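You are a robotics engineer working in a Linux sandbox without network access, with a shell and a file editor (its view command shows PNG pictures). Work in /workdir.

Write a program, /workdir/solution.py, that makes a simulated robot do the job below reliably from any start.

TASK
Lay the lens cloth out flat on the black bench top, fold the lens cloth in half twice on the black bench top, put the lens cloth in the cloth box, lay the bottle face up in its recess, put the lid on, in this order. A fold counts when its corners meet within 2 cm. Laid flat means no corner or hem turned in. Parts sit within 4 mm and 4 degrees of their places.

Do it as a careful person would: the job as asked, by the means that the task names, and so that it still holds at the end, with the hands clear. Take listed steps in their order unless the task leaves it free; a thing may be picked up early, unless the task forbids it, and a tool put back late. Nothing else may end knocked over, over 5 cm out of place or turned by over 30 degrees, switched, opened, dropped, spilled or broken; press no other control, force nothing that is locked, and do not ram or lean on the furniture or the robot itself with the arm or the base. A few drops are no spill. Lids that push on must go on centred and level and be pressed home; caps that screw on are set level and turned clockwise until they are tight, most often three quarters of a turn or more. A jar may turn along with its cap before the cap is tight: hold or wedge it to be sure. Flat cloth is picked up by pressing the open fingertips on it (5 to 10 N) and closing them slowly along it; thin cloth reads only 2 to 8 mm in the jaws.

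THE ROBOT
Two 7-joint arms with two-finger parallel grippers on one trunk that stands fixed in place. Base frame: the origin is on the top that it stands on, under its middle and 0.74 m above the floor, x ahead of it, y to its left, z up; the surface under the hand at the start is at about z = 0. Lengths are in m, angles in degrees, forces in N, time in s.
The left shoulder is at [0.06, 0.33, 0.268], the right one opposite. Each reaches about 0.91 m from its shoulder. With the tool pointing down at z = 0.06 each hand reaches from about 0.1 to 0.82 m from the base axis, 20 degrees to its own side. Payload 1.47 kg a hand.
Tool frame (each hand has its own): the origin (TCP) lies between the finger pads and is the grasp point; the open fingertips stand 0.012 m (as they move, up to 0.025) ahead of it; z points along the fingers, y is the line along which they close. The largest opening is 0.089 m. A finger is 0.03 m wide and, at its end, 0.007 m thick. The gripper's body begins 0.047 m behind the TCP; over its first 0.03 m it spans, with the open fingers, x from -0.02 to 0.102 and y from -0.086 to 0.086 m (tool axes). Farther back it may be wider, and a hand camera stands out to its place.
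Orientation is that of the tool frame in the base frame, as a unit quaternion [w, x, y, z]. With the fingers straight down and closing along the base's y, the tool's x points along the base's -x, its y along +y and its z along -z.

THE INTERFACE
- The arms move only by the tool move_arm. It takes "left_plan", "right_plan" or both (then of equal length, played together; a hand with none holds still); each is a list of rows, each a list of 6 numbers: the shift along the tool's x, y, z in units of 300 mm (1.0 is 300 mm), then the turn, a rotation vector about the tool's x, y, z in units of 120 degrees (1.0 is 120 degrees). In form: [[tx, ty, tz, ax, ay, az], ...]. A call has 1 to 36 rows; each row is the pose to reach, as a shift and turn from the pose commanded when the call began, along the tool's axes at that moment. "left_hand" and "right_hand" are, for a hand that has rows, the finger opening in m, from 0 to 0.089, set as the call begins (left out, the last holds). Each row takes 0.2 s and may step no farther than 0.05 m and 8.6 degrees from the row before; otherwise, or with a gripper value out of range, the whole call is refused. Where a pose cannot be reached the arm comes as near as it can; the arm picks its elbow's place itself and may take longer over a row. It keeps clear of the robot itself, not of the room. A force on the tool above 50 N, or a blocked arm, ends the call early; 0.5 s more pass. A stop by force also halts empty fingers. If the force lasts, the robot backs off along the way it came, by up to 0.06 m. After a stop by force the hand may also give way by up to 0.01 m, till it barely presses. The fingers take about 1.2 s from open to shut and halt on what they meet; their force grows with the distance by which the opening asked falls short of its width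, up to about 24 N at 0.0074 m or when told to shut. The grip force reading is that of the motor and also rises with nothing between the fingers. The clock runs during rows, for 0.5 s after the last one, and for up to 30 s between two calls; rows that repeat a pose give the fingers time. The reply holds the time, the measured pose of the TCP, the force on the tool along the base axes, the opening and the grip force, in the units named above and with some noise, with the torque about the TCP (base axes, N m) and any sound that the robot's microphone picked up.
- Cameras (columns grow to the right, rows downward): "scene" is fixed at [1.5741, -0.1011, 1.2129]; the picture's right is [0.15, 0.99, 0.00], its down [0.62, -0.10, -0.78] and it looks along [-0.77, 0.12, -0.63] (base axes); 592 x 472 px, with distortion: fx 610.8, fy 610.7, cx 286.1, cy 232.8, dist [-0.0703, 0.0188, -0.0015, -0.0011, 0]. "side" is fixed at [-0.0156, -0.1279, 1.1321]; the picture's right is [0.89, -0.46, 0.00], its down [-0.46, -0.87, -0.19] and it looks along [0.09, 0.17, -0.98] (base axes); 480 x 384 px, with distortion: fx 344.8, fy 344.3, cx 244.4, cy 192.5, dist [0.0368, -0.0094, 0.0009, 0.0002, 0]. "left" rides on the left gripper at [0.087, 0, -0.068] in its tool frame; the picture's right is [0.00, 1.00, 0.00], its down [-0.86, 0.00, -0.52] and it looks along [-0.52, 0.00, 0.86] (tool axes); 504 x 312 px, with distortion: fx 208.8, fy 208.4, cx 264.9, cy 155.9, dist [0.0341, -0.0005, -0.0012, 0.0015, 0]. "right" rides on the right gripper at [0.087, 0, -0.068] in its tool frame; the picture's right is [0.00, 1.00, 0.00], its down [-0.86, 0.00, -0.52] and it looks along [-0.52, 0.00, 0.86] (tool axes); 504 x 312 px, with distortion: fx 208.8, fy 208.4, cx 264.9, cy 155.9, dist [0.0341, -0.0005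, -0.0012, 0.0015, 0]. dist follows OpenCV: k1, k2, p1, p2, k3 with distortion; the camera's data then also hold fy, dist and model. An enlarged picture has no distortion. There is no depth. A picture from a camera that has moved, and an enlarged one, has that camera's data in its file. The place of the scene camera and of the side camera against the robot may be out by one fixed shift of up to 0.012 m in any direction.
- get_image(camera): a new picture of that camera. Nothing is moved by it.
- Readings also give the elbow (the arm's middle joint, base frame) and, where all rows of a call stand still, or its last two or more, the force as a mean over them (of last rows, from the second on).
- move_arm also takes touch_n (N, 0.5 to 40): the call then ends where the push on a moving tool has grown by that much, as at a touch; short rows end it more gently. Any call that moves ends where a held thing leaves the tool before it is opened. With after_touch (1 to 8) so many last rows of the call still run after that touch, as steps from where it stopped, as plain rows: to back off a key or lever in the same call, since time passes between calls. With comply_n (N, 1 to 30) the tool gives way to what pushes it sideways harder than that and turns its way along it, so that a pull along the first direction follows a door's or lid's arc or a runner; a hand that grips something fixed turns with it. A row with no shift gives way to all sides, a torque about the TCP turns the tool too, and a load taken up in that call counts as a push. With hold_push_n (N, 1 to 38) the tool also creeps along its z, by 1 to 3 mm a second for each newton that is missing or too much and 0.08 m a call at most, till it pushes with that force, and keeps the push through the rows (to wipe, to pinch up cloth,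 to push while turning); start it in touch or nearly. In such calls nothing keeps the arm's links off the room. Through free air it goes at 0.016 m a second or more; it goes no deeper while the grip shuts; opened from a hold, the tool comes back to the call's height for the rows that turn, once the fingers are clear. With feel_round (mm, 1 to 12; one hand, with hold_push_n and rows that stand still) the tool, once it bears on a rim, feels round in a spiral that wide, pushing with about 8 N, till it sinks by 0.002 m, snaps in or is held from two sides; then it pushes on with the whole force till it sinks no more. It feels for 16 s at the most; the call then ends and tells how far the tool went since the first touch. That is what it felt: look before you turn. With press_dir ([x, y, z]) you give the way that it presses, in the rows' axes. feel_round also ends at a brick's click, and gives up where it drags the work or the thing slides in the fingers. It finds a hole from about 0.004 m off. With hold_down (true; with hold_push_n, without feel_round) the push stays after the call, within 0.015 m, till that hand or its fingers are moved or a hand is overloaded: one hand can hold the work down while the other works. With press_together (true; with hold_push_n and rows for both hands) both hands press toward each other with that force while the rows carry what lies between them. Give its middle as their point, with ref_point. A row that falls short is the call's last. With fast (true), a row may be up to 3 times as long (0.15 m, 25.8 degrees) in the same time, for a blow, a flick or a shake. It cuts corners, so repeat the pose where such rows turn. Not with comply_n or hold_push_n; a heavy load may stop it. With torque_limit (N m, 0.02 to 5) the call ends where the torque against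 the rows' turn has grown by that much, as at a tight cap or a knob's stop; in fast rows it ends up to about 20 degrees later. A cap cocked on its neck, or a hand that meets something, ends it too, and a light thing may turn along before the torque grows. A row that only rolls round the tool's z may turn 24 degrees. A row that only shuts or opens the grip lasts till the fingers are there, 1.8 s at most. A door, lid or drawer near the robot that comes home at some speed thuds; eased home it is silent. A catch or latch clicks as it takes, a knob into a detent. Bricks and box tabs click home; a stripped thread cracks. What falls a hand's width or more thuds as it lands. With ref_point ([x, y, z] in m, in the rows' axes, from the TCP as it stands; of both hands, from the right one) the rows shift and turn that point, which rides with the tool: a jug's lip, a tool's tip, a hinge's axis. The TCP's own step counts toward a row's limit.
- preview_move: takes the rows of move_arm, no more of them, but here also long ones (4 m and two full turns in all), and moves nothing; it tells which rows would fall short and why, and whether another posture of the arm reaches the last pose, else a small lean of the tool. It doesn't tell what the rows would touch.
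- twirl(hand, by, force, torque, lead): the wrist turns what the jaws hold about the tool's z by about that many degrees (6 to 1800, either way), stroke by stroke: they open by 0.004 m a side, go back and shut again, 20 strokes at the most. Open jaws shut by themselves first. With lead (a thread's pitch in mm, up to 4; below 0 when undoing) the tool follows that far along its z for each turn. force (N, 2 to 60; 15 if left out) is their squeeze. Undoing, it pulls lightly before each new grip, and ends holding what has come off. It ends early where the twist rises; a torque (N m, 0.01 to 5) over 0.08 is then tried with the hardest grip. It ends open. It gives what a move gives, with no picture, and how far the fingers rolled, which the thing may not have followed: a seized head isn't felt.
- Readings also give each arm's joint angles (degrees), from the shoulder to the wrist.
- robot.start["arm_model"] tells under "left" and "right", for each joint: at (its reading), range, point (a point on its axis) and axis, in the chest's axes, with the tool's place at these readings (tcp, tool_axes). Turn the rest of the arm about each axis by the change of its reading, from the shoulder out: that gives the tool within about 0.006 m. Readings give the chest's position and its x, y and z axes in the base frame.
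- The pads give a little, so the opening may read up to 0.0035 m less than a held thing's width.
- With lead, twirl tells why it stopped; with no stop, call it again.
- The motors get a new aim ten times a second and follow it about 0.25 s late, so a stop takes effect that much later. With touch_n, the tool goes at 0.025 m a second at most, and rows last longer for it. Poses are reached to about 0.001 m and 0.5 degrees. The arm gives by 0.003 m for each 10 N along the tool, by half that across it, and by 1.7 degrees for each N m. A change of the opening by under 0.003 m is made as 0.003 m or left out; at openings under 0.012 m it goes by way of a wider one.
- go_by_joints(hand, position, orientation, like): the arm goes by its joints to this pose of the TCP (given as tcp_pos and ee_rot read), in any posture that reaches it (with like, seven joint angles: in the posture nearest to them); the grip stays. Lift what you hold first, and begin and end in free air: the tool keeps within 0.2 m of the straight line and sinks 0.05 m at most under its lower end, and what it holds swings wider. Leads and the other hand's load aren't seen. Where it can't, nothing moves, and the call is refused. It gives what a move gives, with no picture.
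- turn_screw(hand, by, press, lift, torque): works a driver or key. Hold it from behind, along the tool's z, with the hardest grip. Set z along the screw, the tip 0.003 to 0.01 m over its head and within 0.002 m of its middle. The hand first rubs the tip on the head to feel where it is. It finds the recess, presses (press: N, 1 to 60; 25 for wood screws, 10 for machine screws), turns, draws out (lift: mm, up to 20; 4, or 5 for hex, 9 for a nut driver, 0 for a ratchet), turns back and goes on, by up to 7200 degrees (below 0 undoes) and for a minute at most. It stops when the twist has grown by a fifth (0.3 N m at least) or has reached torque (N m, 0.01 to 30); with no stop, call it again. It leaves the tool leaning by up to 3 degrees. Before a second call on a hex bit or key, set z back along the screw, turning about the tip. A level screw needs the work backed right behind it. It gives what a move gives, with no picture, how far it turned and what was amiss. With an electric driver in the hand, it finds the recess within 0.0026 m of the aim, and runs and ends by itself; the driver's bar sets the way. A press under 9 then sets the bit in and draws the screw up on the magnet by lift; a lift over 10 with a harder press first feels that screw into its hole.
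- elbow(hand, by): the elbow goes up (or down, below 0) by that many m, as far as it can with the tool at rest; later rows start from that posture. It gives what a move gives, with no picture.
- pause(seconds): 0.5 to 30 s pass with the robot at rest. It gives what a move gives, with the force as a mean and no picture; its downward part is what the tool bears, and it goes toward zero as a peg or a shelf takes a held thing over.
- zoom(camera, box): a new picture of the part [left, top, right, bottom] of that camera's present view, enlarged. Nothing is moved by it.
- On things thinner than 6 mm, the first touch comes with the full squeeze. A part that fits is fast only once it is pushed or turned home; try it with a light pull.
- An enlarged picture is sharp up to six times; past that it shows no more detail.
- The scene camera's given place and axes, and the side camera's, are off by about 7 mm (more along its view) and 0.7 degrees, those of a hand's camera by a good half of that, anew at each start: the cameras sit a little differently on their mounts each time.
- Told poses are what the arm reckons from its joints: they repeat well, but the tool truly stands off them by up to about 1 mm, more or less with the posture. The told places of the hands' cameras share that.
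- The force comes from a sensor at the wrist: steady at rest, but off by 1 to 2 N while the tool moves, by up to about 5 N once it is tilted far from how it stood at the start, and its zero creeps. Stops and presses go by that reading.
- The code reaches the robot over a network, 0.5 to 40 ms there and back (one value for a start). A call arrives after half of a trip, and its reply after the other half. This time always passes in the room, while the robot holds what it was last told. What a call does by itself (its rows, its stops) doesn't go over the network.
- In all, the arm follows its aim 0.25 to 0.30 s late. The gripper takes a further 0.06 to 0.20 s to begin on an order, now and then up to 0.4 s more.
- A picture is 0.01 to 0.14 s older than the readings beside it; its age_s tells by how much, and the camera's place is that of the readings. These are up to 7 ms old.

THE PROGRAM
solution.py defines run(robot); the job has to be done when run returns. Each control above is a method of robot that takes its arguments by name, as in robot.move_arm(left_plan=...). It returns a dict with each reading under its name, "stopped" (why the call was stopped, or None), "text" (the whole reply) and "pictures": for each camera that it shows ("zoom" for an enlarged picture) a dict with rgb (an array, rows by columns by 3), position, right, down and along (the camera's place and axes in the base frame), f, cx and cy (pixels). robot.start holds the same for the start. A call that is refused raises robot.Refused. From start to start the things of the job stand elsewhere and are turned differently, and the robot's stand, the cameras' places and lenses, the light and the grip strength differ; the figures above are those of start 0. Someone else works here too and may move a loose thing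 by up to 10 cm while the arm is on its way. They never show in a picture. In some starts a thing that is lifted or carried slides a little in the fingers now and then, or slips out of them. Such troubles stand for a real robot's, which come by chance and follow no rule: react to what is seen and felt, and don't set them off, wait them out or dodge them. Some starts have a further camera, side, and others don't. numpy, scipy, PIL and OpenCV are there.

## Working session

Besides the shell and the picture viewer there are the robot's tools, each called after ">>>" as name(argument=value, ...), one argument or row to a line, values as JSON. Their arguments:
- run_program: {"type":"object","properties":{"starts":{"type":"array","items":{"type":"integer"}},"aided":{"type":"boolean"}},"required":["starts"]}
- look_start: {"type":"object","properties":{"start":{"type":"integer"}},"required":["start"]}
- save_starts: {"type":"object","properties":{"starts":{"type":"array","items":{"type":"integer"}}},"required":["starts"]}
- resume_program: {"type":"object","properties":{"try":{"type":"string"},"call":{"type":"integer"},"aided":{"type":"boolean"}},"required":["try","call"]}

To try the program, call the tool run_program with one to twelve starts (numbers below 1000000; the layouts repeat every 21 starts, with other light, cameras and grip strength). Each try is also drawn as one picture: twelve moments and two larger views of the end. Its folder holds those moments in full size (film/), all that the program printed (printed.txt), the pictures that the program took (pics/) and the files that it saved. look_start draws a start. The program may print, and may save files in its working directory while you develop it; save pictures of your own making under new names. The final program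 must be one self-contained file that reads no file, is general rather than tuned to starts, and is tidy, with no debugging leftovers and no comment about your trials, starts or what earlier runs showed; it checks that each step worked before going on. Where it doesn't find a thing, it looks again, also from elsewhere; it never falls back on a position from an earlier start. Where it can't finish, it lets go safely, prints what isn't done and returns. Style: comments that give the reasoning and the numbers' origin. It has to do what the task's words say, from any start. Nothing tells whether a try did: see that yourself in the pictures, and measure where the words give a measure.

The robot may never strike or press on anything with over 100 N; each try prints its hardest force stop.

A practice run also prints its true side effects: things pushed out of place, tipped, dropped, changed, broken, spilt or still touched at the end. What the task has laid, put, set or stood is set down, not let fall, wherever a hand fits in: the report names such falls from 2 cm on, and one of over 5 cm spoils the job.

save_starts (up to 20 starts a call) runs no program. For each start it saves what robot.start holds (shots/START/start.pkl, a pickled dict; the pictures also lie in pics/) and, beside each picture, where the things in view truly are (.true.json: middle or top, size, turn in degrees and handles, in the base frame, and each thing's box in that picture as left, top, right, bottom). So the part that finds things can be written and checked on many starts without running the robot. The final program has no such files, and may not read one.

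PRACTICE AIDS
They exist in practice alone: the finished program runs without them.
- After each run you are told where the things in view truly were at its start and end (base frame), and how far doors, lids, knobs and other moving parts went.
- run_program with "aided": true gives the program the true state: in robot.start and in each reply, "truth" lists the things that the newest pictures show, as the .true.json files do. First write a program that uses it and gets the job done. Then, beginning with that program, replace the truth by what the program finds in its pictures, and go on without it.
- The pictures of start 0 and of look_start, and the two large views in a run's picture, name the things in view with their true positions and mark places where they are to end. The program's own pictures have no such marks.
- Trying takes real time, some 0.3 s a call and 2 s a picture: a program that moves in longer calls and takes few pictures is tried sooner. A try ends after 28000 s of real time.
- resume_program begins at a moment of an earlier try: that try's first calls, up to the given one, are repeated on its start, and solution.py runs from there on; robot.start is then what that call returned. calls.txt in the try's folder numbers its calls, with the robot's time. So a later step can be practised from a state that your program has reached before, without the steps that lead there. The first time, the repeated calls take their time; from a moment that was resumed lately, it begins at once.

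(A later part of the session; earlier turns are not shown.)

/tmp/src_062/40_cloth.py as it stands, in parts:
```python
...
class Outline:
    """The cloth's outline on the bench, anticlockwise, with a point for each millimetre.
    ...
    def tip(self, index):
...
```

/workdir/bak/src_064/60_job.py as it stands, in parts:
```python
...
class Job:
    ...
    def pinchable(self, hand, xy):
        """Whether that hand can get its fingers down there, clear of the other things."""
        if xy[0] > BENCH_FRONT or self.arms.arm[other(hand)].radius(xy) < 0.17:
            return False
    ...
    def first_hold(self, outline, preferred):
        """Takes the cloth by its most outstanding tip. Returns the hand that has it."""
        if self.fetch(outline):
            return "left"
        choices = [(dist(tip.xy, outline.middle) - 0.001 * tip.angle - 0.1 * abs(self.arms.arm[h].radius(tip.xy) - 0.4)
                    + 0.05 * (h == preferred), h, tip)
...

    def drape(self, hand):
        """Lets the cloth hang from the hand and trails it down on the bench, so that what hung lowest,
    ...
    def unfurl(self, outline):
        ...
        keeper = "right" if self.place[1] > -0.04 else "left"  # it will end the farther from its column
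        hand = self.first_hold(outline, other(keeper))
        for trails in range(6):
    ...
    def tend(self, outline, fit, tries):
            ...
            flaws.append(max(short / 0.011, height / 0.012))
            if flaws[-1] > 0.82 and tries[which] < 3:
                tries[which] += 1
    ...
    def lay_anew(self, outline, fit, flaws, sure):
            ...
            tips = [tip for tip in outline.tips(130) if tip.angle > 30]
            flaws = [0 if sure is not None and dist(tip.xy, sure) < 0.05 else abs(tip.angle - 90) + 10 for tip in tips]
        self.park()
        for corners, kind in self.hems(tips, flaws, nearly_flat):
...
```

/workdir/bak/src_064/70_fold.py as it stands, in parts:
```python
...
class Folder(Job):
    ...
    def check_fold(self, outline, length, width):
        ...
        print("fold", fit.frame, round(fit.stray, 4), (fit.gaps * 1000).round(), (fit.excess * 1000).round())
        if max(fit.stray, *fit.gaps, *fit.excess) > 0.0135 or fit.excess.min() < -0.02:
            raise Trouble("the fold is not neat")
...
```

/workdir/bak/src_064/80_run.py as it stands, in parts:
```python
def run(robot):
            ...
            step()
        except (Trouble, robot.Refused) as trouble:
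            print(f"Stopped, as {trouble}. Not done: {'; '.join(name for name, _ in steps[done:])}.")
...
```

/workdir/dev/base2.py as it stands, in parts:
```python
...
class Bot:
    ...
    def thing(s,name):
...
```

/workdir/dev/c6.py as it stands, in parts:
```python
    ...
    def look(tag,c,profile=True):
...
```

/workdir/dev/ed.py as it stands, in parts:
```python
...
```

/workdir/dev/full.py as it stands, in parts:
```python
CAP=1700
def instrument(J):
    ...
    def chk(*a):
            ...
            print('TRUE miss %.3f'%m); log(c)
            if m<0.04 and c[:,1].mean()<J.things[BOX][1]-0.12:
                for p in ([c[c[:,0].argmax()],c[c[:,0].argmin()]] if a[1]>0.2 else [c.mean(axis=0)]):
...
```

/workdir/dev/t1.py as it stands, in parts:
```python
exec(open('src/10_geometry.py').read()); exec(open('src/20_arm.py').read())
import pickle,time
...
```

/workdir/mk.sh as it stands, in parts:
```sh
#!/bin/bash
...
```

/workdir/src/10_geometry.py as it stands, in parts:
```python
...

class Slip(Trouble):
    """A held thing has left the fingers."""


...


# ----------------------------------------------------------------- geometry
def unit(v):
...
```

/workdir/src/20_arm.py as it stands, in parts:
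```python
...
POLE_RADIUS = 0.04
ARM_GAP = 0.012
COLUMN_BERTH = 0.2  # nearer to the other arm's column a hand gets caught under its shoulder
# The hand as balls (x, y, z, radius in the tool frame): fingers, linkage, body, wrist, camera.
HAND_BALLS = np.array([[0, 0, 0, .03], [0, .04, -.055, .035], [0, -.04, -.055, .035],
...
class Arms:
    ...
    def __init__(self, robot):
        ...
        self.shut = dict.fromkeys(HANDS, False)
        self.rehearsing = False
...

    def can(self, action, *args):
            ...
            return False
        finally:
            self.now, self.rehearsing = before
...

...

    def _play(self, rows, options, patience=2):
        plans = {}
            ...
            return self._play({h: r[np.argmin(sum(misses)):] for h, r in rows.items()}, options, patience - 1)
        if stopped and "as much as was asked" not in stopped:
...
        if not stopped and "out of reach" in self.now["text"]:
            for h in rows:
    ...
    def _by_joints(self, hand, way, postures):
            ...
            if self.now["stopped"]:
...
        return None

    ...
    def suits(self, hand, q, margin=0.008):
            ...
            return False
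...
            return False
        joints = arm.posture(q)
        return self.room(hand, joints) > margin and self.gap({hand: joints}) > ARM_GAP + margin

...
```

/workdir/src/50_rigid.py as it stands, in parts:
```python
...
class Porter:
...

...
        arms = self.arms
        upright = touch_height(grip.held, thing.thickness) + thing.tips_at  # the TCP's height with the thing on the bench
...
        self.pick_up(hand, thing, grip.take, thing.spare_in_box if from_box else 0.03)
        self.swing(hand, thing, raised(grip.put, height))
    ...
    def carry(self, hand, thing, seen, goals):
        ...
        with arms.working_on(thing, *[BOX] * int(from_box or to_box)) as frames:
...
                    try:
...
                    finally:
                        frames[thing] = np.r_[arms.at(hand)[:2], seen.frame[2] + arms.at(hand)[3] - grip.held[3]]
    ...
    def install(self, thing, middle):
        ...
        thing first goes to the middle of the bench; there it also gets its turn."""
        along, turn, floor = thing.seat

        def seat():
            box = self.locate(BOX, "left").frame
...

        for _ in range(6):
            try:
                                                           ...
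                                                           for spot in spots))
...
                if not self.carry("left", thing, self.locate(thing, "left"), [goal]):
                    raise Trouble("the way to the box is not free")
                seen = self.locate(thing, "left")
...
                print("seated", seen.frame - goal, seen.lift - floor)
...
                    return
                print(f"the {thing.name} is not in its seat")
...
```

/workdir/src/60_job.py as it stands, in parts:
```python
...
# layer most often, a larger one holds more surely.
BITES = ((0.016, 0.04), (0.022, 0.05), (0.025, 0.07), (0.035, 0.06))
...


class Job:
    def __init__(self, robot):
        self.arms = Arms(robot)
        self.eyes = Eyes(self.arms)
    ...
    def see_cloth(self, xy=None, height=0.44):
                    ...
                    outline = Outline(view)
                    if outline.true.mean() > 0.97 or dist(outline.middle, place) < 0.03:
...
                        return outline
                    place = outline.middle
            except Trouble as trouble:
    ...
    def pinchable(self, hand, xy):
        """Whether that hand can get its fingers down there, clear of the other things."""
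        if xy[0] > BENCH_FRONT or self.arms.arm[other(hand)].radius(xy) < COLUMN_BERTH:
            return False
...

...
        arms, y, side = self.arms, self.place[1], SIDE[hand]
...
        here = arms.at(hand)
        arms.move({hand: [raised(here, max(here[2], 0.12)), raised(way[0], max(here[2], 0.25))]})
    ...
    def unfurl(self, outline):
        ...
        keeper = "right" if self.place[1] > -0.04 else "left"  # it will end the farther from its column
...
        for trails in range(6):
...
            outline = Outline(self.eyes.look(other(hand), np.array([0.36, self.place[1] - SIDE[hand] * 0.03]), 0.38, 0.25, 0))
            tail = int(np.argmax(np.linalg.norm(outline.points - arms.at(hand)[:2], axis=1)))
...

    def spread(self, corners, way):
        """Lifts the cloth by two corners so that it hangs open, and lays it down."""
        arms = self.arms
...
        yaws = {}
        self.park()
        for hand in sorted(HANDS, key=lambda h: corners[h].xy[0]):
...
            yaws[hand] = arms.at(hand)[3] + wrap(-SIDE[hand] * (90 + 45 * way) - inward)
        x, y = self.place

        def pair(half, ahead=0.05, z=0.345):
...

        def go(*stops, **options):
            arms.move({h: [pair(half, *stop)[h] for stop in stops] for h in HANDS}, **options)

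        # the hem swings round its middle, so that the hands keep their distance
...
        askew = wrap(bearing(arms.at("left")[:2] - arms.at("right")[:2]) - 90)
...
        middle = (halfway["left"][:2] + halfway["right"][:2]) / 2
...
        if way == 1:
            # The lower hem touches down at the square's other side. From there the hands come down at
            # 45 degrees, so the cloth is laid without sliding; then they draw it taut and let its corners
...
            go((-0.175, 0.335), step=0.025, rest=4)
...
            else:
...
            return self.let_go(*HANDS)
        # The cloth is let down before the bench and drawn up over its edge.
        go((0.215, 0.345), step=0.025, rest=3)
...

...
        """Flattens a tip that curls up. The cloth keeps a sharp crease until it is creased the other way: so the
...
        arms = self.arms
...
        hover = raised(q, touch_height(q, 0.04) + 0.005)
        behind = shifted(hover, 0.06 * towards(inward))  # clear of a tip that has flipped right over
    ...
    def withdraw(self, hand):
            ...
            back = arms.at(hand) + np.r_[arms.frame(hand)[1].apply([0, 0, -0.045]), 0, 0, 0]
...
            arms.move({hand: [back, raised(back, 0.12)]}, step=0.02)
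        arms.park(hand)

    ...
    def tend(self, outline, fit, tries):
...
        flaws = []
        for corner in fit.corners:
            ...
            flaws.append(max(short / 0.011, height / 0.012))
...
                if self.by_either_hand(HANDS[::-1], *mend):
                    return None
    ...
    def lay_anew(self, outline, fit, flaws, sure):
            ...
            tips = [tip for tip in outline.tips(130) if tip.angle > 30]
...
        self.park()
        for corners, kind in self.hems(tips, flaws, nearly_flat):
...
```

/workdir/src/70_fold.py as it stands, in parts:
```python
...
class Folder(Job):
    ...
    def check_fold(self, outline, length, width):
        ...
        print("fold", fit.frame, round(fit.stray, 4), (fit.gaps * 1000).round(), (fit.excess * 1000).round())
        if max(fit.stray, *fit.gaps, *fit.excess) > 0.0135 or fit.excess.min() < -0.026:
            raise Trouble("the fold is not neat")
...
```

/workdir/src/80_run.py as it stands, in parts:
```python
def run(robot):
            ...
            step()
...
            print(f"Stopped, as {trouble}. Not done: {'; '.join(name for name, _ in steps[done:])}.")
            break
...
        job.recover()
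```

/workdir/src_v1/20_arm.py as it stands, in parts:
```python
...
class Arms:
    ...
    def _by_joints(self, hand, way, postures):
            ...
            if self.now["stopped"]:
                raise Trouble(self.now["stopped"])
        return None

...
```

```bash
cd /workdir && mkdir -p bak && cp -r src bak/src_064 && cat > /tmp/e1.py <<'E'
exec(open('dev/ed.py').read())
edit('src/10_geometry.py',[
('class Slip(Trouble):','# ----','''class Slip(Trouble):
    """A held thing has left the fingers."""


class Unsafe(Exception):
    """Going on might do harm."""


''')])
edit('src/20_arm.py',[
('        self.rehearsing = False\n',None,'        self.rehearsing = False\n        self.knocks = 0\n'),
('''        if stopped and "as much as was asked" not in stopped:
            raise Trouble(stopped)
''',None,'''        if stopped and "as much as was asked" not in stopped:
            self._halt(stopped)
'''),
('''                raise Trouble(self.now["stopped"])
''',None,'''                self._halt(self.now["stopped"])
'''),
('    def _play(self, rows',None,'''    def _halt(self, reason):
        """An unasked stop is a mishap; several mean that the room is not as it is thought to be."""
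        self.knocks += 1
        raise (Trouble if self.knocks < 4 else Unsafe)(reason)

    def _play(self, rows'''),
('''        joints = arm.posture(q)
        return self.room''',None,'''        if self.arm[other(hand)].radius(q) < COLUMN_BERTH:
            return False
        joints = arm.posture(q)
        return self.room'''),
('ARM_GAP = 0.012\n',None,'ARM_GAP = 0.012\nCOLUMN_BERTH = 0.2  # nearer to the other arm\'s column a hand gets caught under its shoulder\n'),
])
edit('src/50_rigid.py',[
('    def _transfer(self','        self.pick_up(','''    def _transfer(self, hand, thing, grip, from_box, to_box, clearance):
        arms = self.arms
        upright = touch_height(grip.held, thing.thickness) + thing.tips_at  # the TCP's height with the thing on the bench
        height = max(upright + (BOX.top + clearance if from_box or to_box else 0.045), grip.held[2] + 0.015)
'''),
('            for grip in islice(self.grips','                    finally:','''            # A thing that tips or slides in the fingers would catch the box's rim, so it is carried as high as may be.
            for grip, clearance in ((grip, clearance) for grip in islice(self.grips(hand, thing, seen, goals, thing.seat[2] * to_box), 150)
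                                    for clearance in ((0.045, 0.025) if from_box or to_box else (0,))):
                if arms.can(self._transfer, hand, thing, grip, from_box, to_box, clearance):
                    try:
                        self._transfer(hand, thing, grip, from_box, to_box, clearance)
'''),
('        along, turn, floor = thing.seat\n','        for _ in range(6)','''        along, turn, floor = thing.seat

        def seat():
            box = self.locate(BOX, "left").frame
            return np.r_[box[:2] + along * towards(box[2]), box[2] + turn]

'''),
('                box = self.locate(BOX, "left").frame\n                goal =','                if not self.carry','                goal = seat()\n'),
('                print("seated"','                    return\n','''                if thing is BOTTLE:  # the box may have been moved meanwhile; under the lid, the height tells
                    goal = seat()
                print("seated", seen.frame - goal, seen.lift - floor)
                if -0.006 < seen.lift - floor < thing.seated_within and dist(seen.frame[:2], goal[:2]) < 0.012:
'''),
])
edit('src/60_job.py',[
('BITES = (','\n\nclass Job','''BITES = ((0.016, 0.04), (0.022, 0.05), (0.025, 0.07), (0.035, 0.06))
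# A pinch leaves a crease. One at the very tip makes that curl, whereas a larger flap sinks flat by its weight.
DEEP_BITES = ((0.047, 0.04), (0.047, 0.06))
'''),
('''                    if outline.true.mean() > 0.97 or dist(outline.middle, place) < 0.03:
                        return outline
''',None,'''                    if outline.true.mean() > 0.97 or dist(outline.middle, place) < 0.03:
                        if outline.share < 0.08:  # half of what the tightest heap covers
                            raise Trouble("that yellow patch is too small")
                        return outline
'''),
('self.arms.arm[other(hand)].radius(xy) < 0.17:',None,'self.arms.arm[other(hand)].radius(xy) < COLUMN_BERTH:'),
('''        if self.fetch(outline):
            return "left"
''',None,''),
('    def drape(self, hand):','        here = arms.at','''    def drape(self, hand, top=0.47):
        """Lets the cloth hang from the hand at that height and trails it down on the bench, so that
        what hung lowest, which is a corner, becomes its tail."""
        arms, y, side = self.arms, self.place[1], SIDE[hand]
        way = [pose((0.37, y + side * (out - 1.3 * (0.47 - top))), z) for out, z in ((0.08, 0.32), (0.24, 0.17), (0.34, 0.095))]
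        way.insert(0, pose((0.37, y - side * 0.14), top))
'''),
('        hand = self.first_hold(outline, other(keeper))','            outline = Outline(self.eyes.look(other(hand)','''        fetched = self.fetch(outline)
        hand = "left" if fetched else self.first_hold(outline, other(keeper))
        for trails in range(6):
            self.drape(hand, 0.35 if fetched and not trails else 0.47)  # still folded, it hangs less low
'''),
('    def spread(self, corners, way):','        # The cloth is let down before','''    def spread(self, corners, way):
        """Lifts the cloth by two corners so that it hangs open, and lays it down."""
        arms = self.arms
        # Deep bites need a corner that lies plain, and the bench's edge to stroke their flaps out.
        bites = {h: DEEP_BITES if way == 1 and abs(tip.angle - 90) < 20 else BITES for h, tip in corners.items()}
        inset = {h: (bites[h][0][0] - BITES[0][0]) / np.sqrt(2) for h in HANDS}
        yaws = {}
        self.park()
        for hand in sorted(HANDS, key=lambda h: corners[h].xy[0]):
            inward = self.take(hand, corners[hand], bites[hand]).inward
            yaws[hand] = arms.at(hand)[3] + wrap(-SIDE[hand] * (90 + 45 * way) - inward)
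        x, y = self.place

        def pair(half, ahead=0.05, z=0.345):
            # Close to the shoulders the wrists lean forward, side by side. A hand that has bitten
            # deeper keeps lower while the cloth hangs, and farther back once it lies.
            lean, hanging = np.clip((0.06 - ahead) * 700 * z, 0, 42), np.clip((z - 0.06) / 0.24, 0, 1)
            return {h: pose((x + ahead - inset[h] * (1 - hanging), y + (half - inset[h]) * SIDE[h]),
                            z - inset[h] * hanging, yaws[h], (lean, 0)) for h in HANDS}

        def go(*stops, **options):
            arms.move({h: [pair(half, *stop)[h] for stop in stops] for h in HANDS}, **options)

        # the hem swings round its middle, so that the hands keep their distance
        half = 0.115 + min(inset.values()) / 2
        askew = wrap(bearing(arms.at("left")[:2] - arms.at("right")[:2]) - 90)
        halfway = {h: (raised(arms.at(h), 0.09) + pair(half, 0.04, 0.2)[h]) / 2 for h in HANDS}
        middle = (halfway["left"][:2] + halfway["right"][:2]) / 2
        arms.move({h: [raised(arms.at(h), 0.09), np.r_[middle + (0.13 - inset[h]) * towards(askew / 2 + 90 * SIDE[h]), halfway[h][2:]],
                       pair(half, 0.04, 0.2)[h], pair(half)[h]] for h in HANDS})
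        half = self.stretch(pair, half, 0.155)
        if way == 1:
            # The lower hem touches down at the square's other side. From there the hands come down at
            # 45 degrees, so the cloth is laid without sliding; then they draw it taut and let its corners
            # drop beyond the edge, provided that enough of it trails behind to keep it on the bench.
            go((-0.175, 0.335), step=0.025, rest=4)
            go((-0.15, 0.305), (0.095, 0.058), step=0.035)
            if arms.rehearsing or any(Outline(self.eyes.snap(h)).points[:, 0].min() < x - 0.1 for h in HANDS):
                go((0.115 + OUT, 0.052), (0.125 + OUT, 0.03), step=0.035)
            else:
                go((0.11, 0.034))
            return self.let_go(*HANDS)
'''),
('    def knead(self','        hover =','''    def knead(self, hand, corner, inward, depth):
        """Flattens a tip that curls up. The cloth keeps a sharp crease until it is creased the other way: so the
        outer finger strokes the tip down and pins it, and the fingers raise a ridge at that depth and smooth it out."""
        arms = self.arms
        q = self.upright(hand, corner + depth * towards(inward), inward)
'''),
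('''            arms.move({hand: [back, raised(back, 0.12)]}, step=0.02)
''',None,'''            column = arms.arm[other(hand)]
            back = shifted(back, max(COLUMN_BERTH + 0.02 - column.radius(back), 0) * towards(column.heading(back)))
            arms.move({hand: [back, raised(back, 0.12)]}, step=0.02)
'''),
('        """Looks closely at each corner, and mends','        flaws = []','''        """Looks closely at each corner, and mends the first that needs it, though not more than twice by the same
        means. Returns None if it has touched one, else the corners' flaws (1 is as much as a fold can bear)."""
'''),
('            if flaws[-1] > 0.82 and tries[which] < 3:','                if self.by_either_hand(HANDS[::-1]','''            curled = height > 0.0065 or short > 0.02
            tries[which, curled] += flaws[-1] > 0.82
            if flaws[-1] > 0.82 and tries[which, curled] <= 2:
                depth = 0.026 if (short > 0.02) == (tries[which, curled] == 2) else 0.033  # a large flap is creased farther in
                mend = (self.knead, corner, inward, depth) if curled else (self.tease, tip, short - 0.001)
'''),
('''            flaws = [0 if sure is not None and dist(tip.xy, sure) < 0.05 else abs(tip.angle - 90) + 10 for tip in tips]
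''',None,'''            known = [sure is not None and dist(tip.xy, sure) < 0.05 for tip in tips]
            flaws = [0 if certain else abs(tip.angle - 90) + 10 for tip, certain in zip(tips, known)]
            tips = [tip._replace(angle=45) if certain else tip for tip, certain in zip(tips, known)]  # it lies doubled
'''),
])
edit('src/70_fold.py',[
('fit.excess.min() < -0.02:',None,'fit.excess.min() < -0.026:'),
])
edit('src/80_run.py',[
('        except (Trouble, robot.Refused) as trouble:',None,'        except (Trouble, Unsafe, robot.Refused) as trouble:'),
('    job.recover()',None,'    with suppress(Unsafe):\n        job.recover()'),
])
E
python3 /tmp/e1.py && ./mk.sh && sed -i 's/tr(J.knead,h,c,inw)/tr(J.knead,h,c,inw,0.026)/' dev/t37.py && (time python3 dev/t37.py) 2>&1 | cut -c1-330
```

```text
== -0.17
FL ok [ 0.06 -0.06] 0.21 [('l', 'ok', 'ok'), ('r', 'ok', 'ok')]
NL ok [-0.06 -0.06] 0.21 [('l', 'ok', 'a leaning hand'), ('r', 'ok', 'a leaning hand')]
NR ok [-0.15 -0.06] 0.21 [('l', 'the left hand ', 'the left hand '), ('r', 'a leaning hand', 'a leaning hand')]
FR ok [-0.06 -0.06] 0.21 [('l', 'a leaning hand', 'a leaning hand'), ('r', 'ok', 'ok')]
[(1, 0, 'ok'), (1, 90, 'ok'), (-1, -90, 'ok')]
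== -0.07
FL ok [ 0.06 -0.06] 0.21 [('l', 'ok', 'ok'), ('r', 'ok', 'ok')]
NL ok [-0.06 -0.06] 0.21 [('l', 'ok', 'a leaning hand'), ('r', 'ok', 'a leaning hand')]
NR ok [-0.06 -0.04] 0.21 [('l', 'ok', 'ok'), ('r', 'ok', 'the right arm ')]
FR ok [-0.06 -0.06] 0.21 [('l', 'ok', 'ok'), ('r', 'ok', 'ok')]
[(1, 0, 'ok'), (1, 90, 'ok'), (1, -90, 'ok'), (-1, 0, 'ok'), (-1, -90, 'ok'), (-1, 90, 'ok')]
== 0.03
FL ok [ 0.06 -0.06] 0.21 [('l', 'ok', 'ok'), ('r', 'ok', 'ok')]
NL ok [-0.06 -0.06] 0.21 [('l', 'ok', 'ok'), ('r', 'ok', 'ok')]
NR ok [-0.06  0.06] 0.21 [('l', 'ok', 'ok'), ('r', 'ok', 'ok')]
FR ok [-0.06 -0.06] 0.21 [('l', 'ok', 'ok'), ('r', 'ok', 'ok')]
[(1, 0, 'ok'), (1, 90, 'ok'), (1, -90, 'ok'), (-1, 0, 'ok'), (-1, -90, 'ok'), (-1, 90, 'ok')]
== 0.18
FL ok [ 0.06 -0.06] 0.21 [('l', 'ok', 'ok'), ('r', 'ok', 'ok')]
NL ok [-0.06 -0.06] 0.21 [('l', 'ok', 'ok'), ('r', 'ok', 'ok')]
NR ok [-0.06  0.06] 0.21 [('l', 'ok', 'ok'), ('r', 'ok', 'ok')]
FR ok [-0.06 -0.06] 0.21 [('l', 'ok', 'ok'), ('r', 'ok', 'ok')]
[(1, 0, 'ok'), (1, 90, 'ok'), (1, -90, 'ok'), (-1, 0, 'ok'), (-1, -90, 'ok'), (-1, 90, 'ok')]

real	0m12.920s
user	0m12.892s
sys	0m0.120s
```

```bash
cd /workdir && cat > /tmp/t11b.py <<'E'
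exec(open('/workdir/dev/fake.py').read())
import builtins
print=lambda *a:None
Job=Folder
for yb in (-0.17,-0.07,0.03,0.08,0.13,0.18):
    J=job(yb); J.place[0]=0.3475; J.arms.rehearsing=True
    f0=J.porter._transfer; used=[]
    def tf(*a): used.append((a[2].held.round(2).tolist(),a[2].put.round(2).tolist(),a[-1])); return f0(*a)
    J.porter._transfer=tf
    J.things[LID]=np.array([0.385,min(J.place[1]-0.345,J.lane-0.287),0])
    for th,mid in ((BOTTLE,J.place),(LID,J.place-[0,0.02])):
        J.things[th]=f=np.r_[mid,th.seat[1]]; goal=np.array([0.305+th.seat[0],yb+0.35,th.seat[1]]); J.park(); used.clear()
        builtins.print(yb,th.name,J.porter.carry('left',th,Sight(f,0,None),[goal]),len(used),used[-1:]); del J.things[th]
E
python3 /tmp/t11b.py
```

```text
-0.17 bottle True 2 [([0.35, -0.12, 0.04, 90.0, -0.0, -9.0], [0.2, 0.18, 0.04, 90.0, -0.0, -9.0], 0.045)]
-0.17 lid True 2 [([0.35, -0.14, 0.04, -90.0, 0.0, -0.0], [0.3, 0.18, 0.08, -90.0, 0.0, 0.0], 0.045)]
-0.07 bottle True 2 [([0.35, -0.02, 0.04, 90.0, -0.0, -39.0], [0.2, 0.28, 0.04, 90.0, -0.0, -39.0], 0.045)]
-0.07 lid True 2 [([0.35, -0.04, 0.04, 90.0, 0.0, -18.0], [0.3, 0.28, 0.09, 90.0, 0.0, -18.0], 0.045)]
0.03 bottle True 2 [([0.35, 0.0, 0.04, -90.0, -0.0, 39.0], [0.2, 0.38, 0.04, -90.0, -0.0, 39.0], 0.045)]
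0.03 lid True 11 [([0.35, -0.02, 0.04, -90.0, -0.0, 24.0], [0.3, 0.38, 0.09, -90.0, 0.0, 24.0], 0.025)]
0.08 bottle True 3 [([0.35, 0.0, 0.04, -90.0, -0.0, 27.0], [0.2, 0.43, 0.04, -90.0, -0.0, 27.0], 0.025)]
0.08 lid True 15 [([0.35, -0.02, 0.04, -90.0, -0.0, 18.0], [0.3, 0.43, 0.09, -90.0, 0.0, 18.0], 0.025)]
0.13 bottle True 2 [([0.35, 0.0, 0.04, -90.0, -0.0, 9.0], [0.2, 0.48, 0.04, -90.0, -0.0, 9.0], 0.045)]
0.13 lid True 7 [([0.35, -0.02, 0.04, 90.0, 0.0, 0.0], [0.3, 0.48, 0.08, 90.0, 0.0, 0.0], 0.025)]
0.18 bottle True 2 [([0.35, 0.0, 0.03, -90.0, 0.0, -0.0], [0.2, 0.53, 0.04, -90.0, 0.0, 0.0], 0.045)]
0.18 lid True 3 [([0.35, -0.02, 0.04, -90.0, 0.0, -0.0], [0.3, 0.53, 0.08, -90.0, 0.0, 0.0], 0.025)]
```

```bash
cd /workdir && python3 - <<'E'
exec(open('dev/ed.py').read())
edit('dev/full.py',[("            if m<0.04 and","        return f0","")])
E
sed -i 's/^CAP=1700/CAP=1500/' dev/full.py && cat dev/full.py && python3 dev/t11.py && ./mk.sh dev/full.py
```

```text
CAP=1500
def instrument(J):
    r=J.arms.robot
    watch(J,['unfurl','spread','tend','knead','tease','draw','take_stock','first_fold','second_fold','stow','pack_bottle','close_box'])
    f0=J.check_fold
    def chk(*a):
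        if 'lens cloth' in r.truth:
            c=TC(r); D=np.linalg.norm(c[:,None]-c[None],axis=2)
            m=np.sort(D,axis=1)[:,1].max() if a[1]>0.2 else D.max()
            print('TRUE miss %.3f'%m); log(c)
        return f0(*a)
    J.check_fold=chk
def main(r):
    J=Folder(r); J.survey(); instrument(J)
    J.make_room(); save(J)
    J.pack_cloth(); J.pack_bottle(); J.close_box(); J.recover()
    print('DONE',r.n,r.t)
-0.17 bottle True
-0.17 lid True
-0.07 bottle True
-0.07 lid True
0.03 bottle True
0.03 lid True
0.08 bottle True
0.08 lid True
0.13 bottle True
0.13 lid True
0.18 bottle True
0.18 lid True
```

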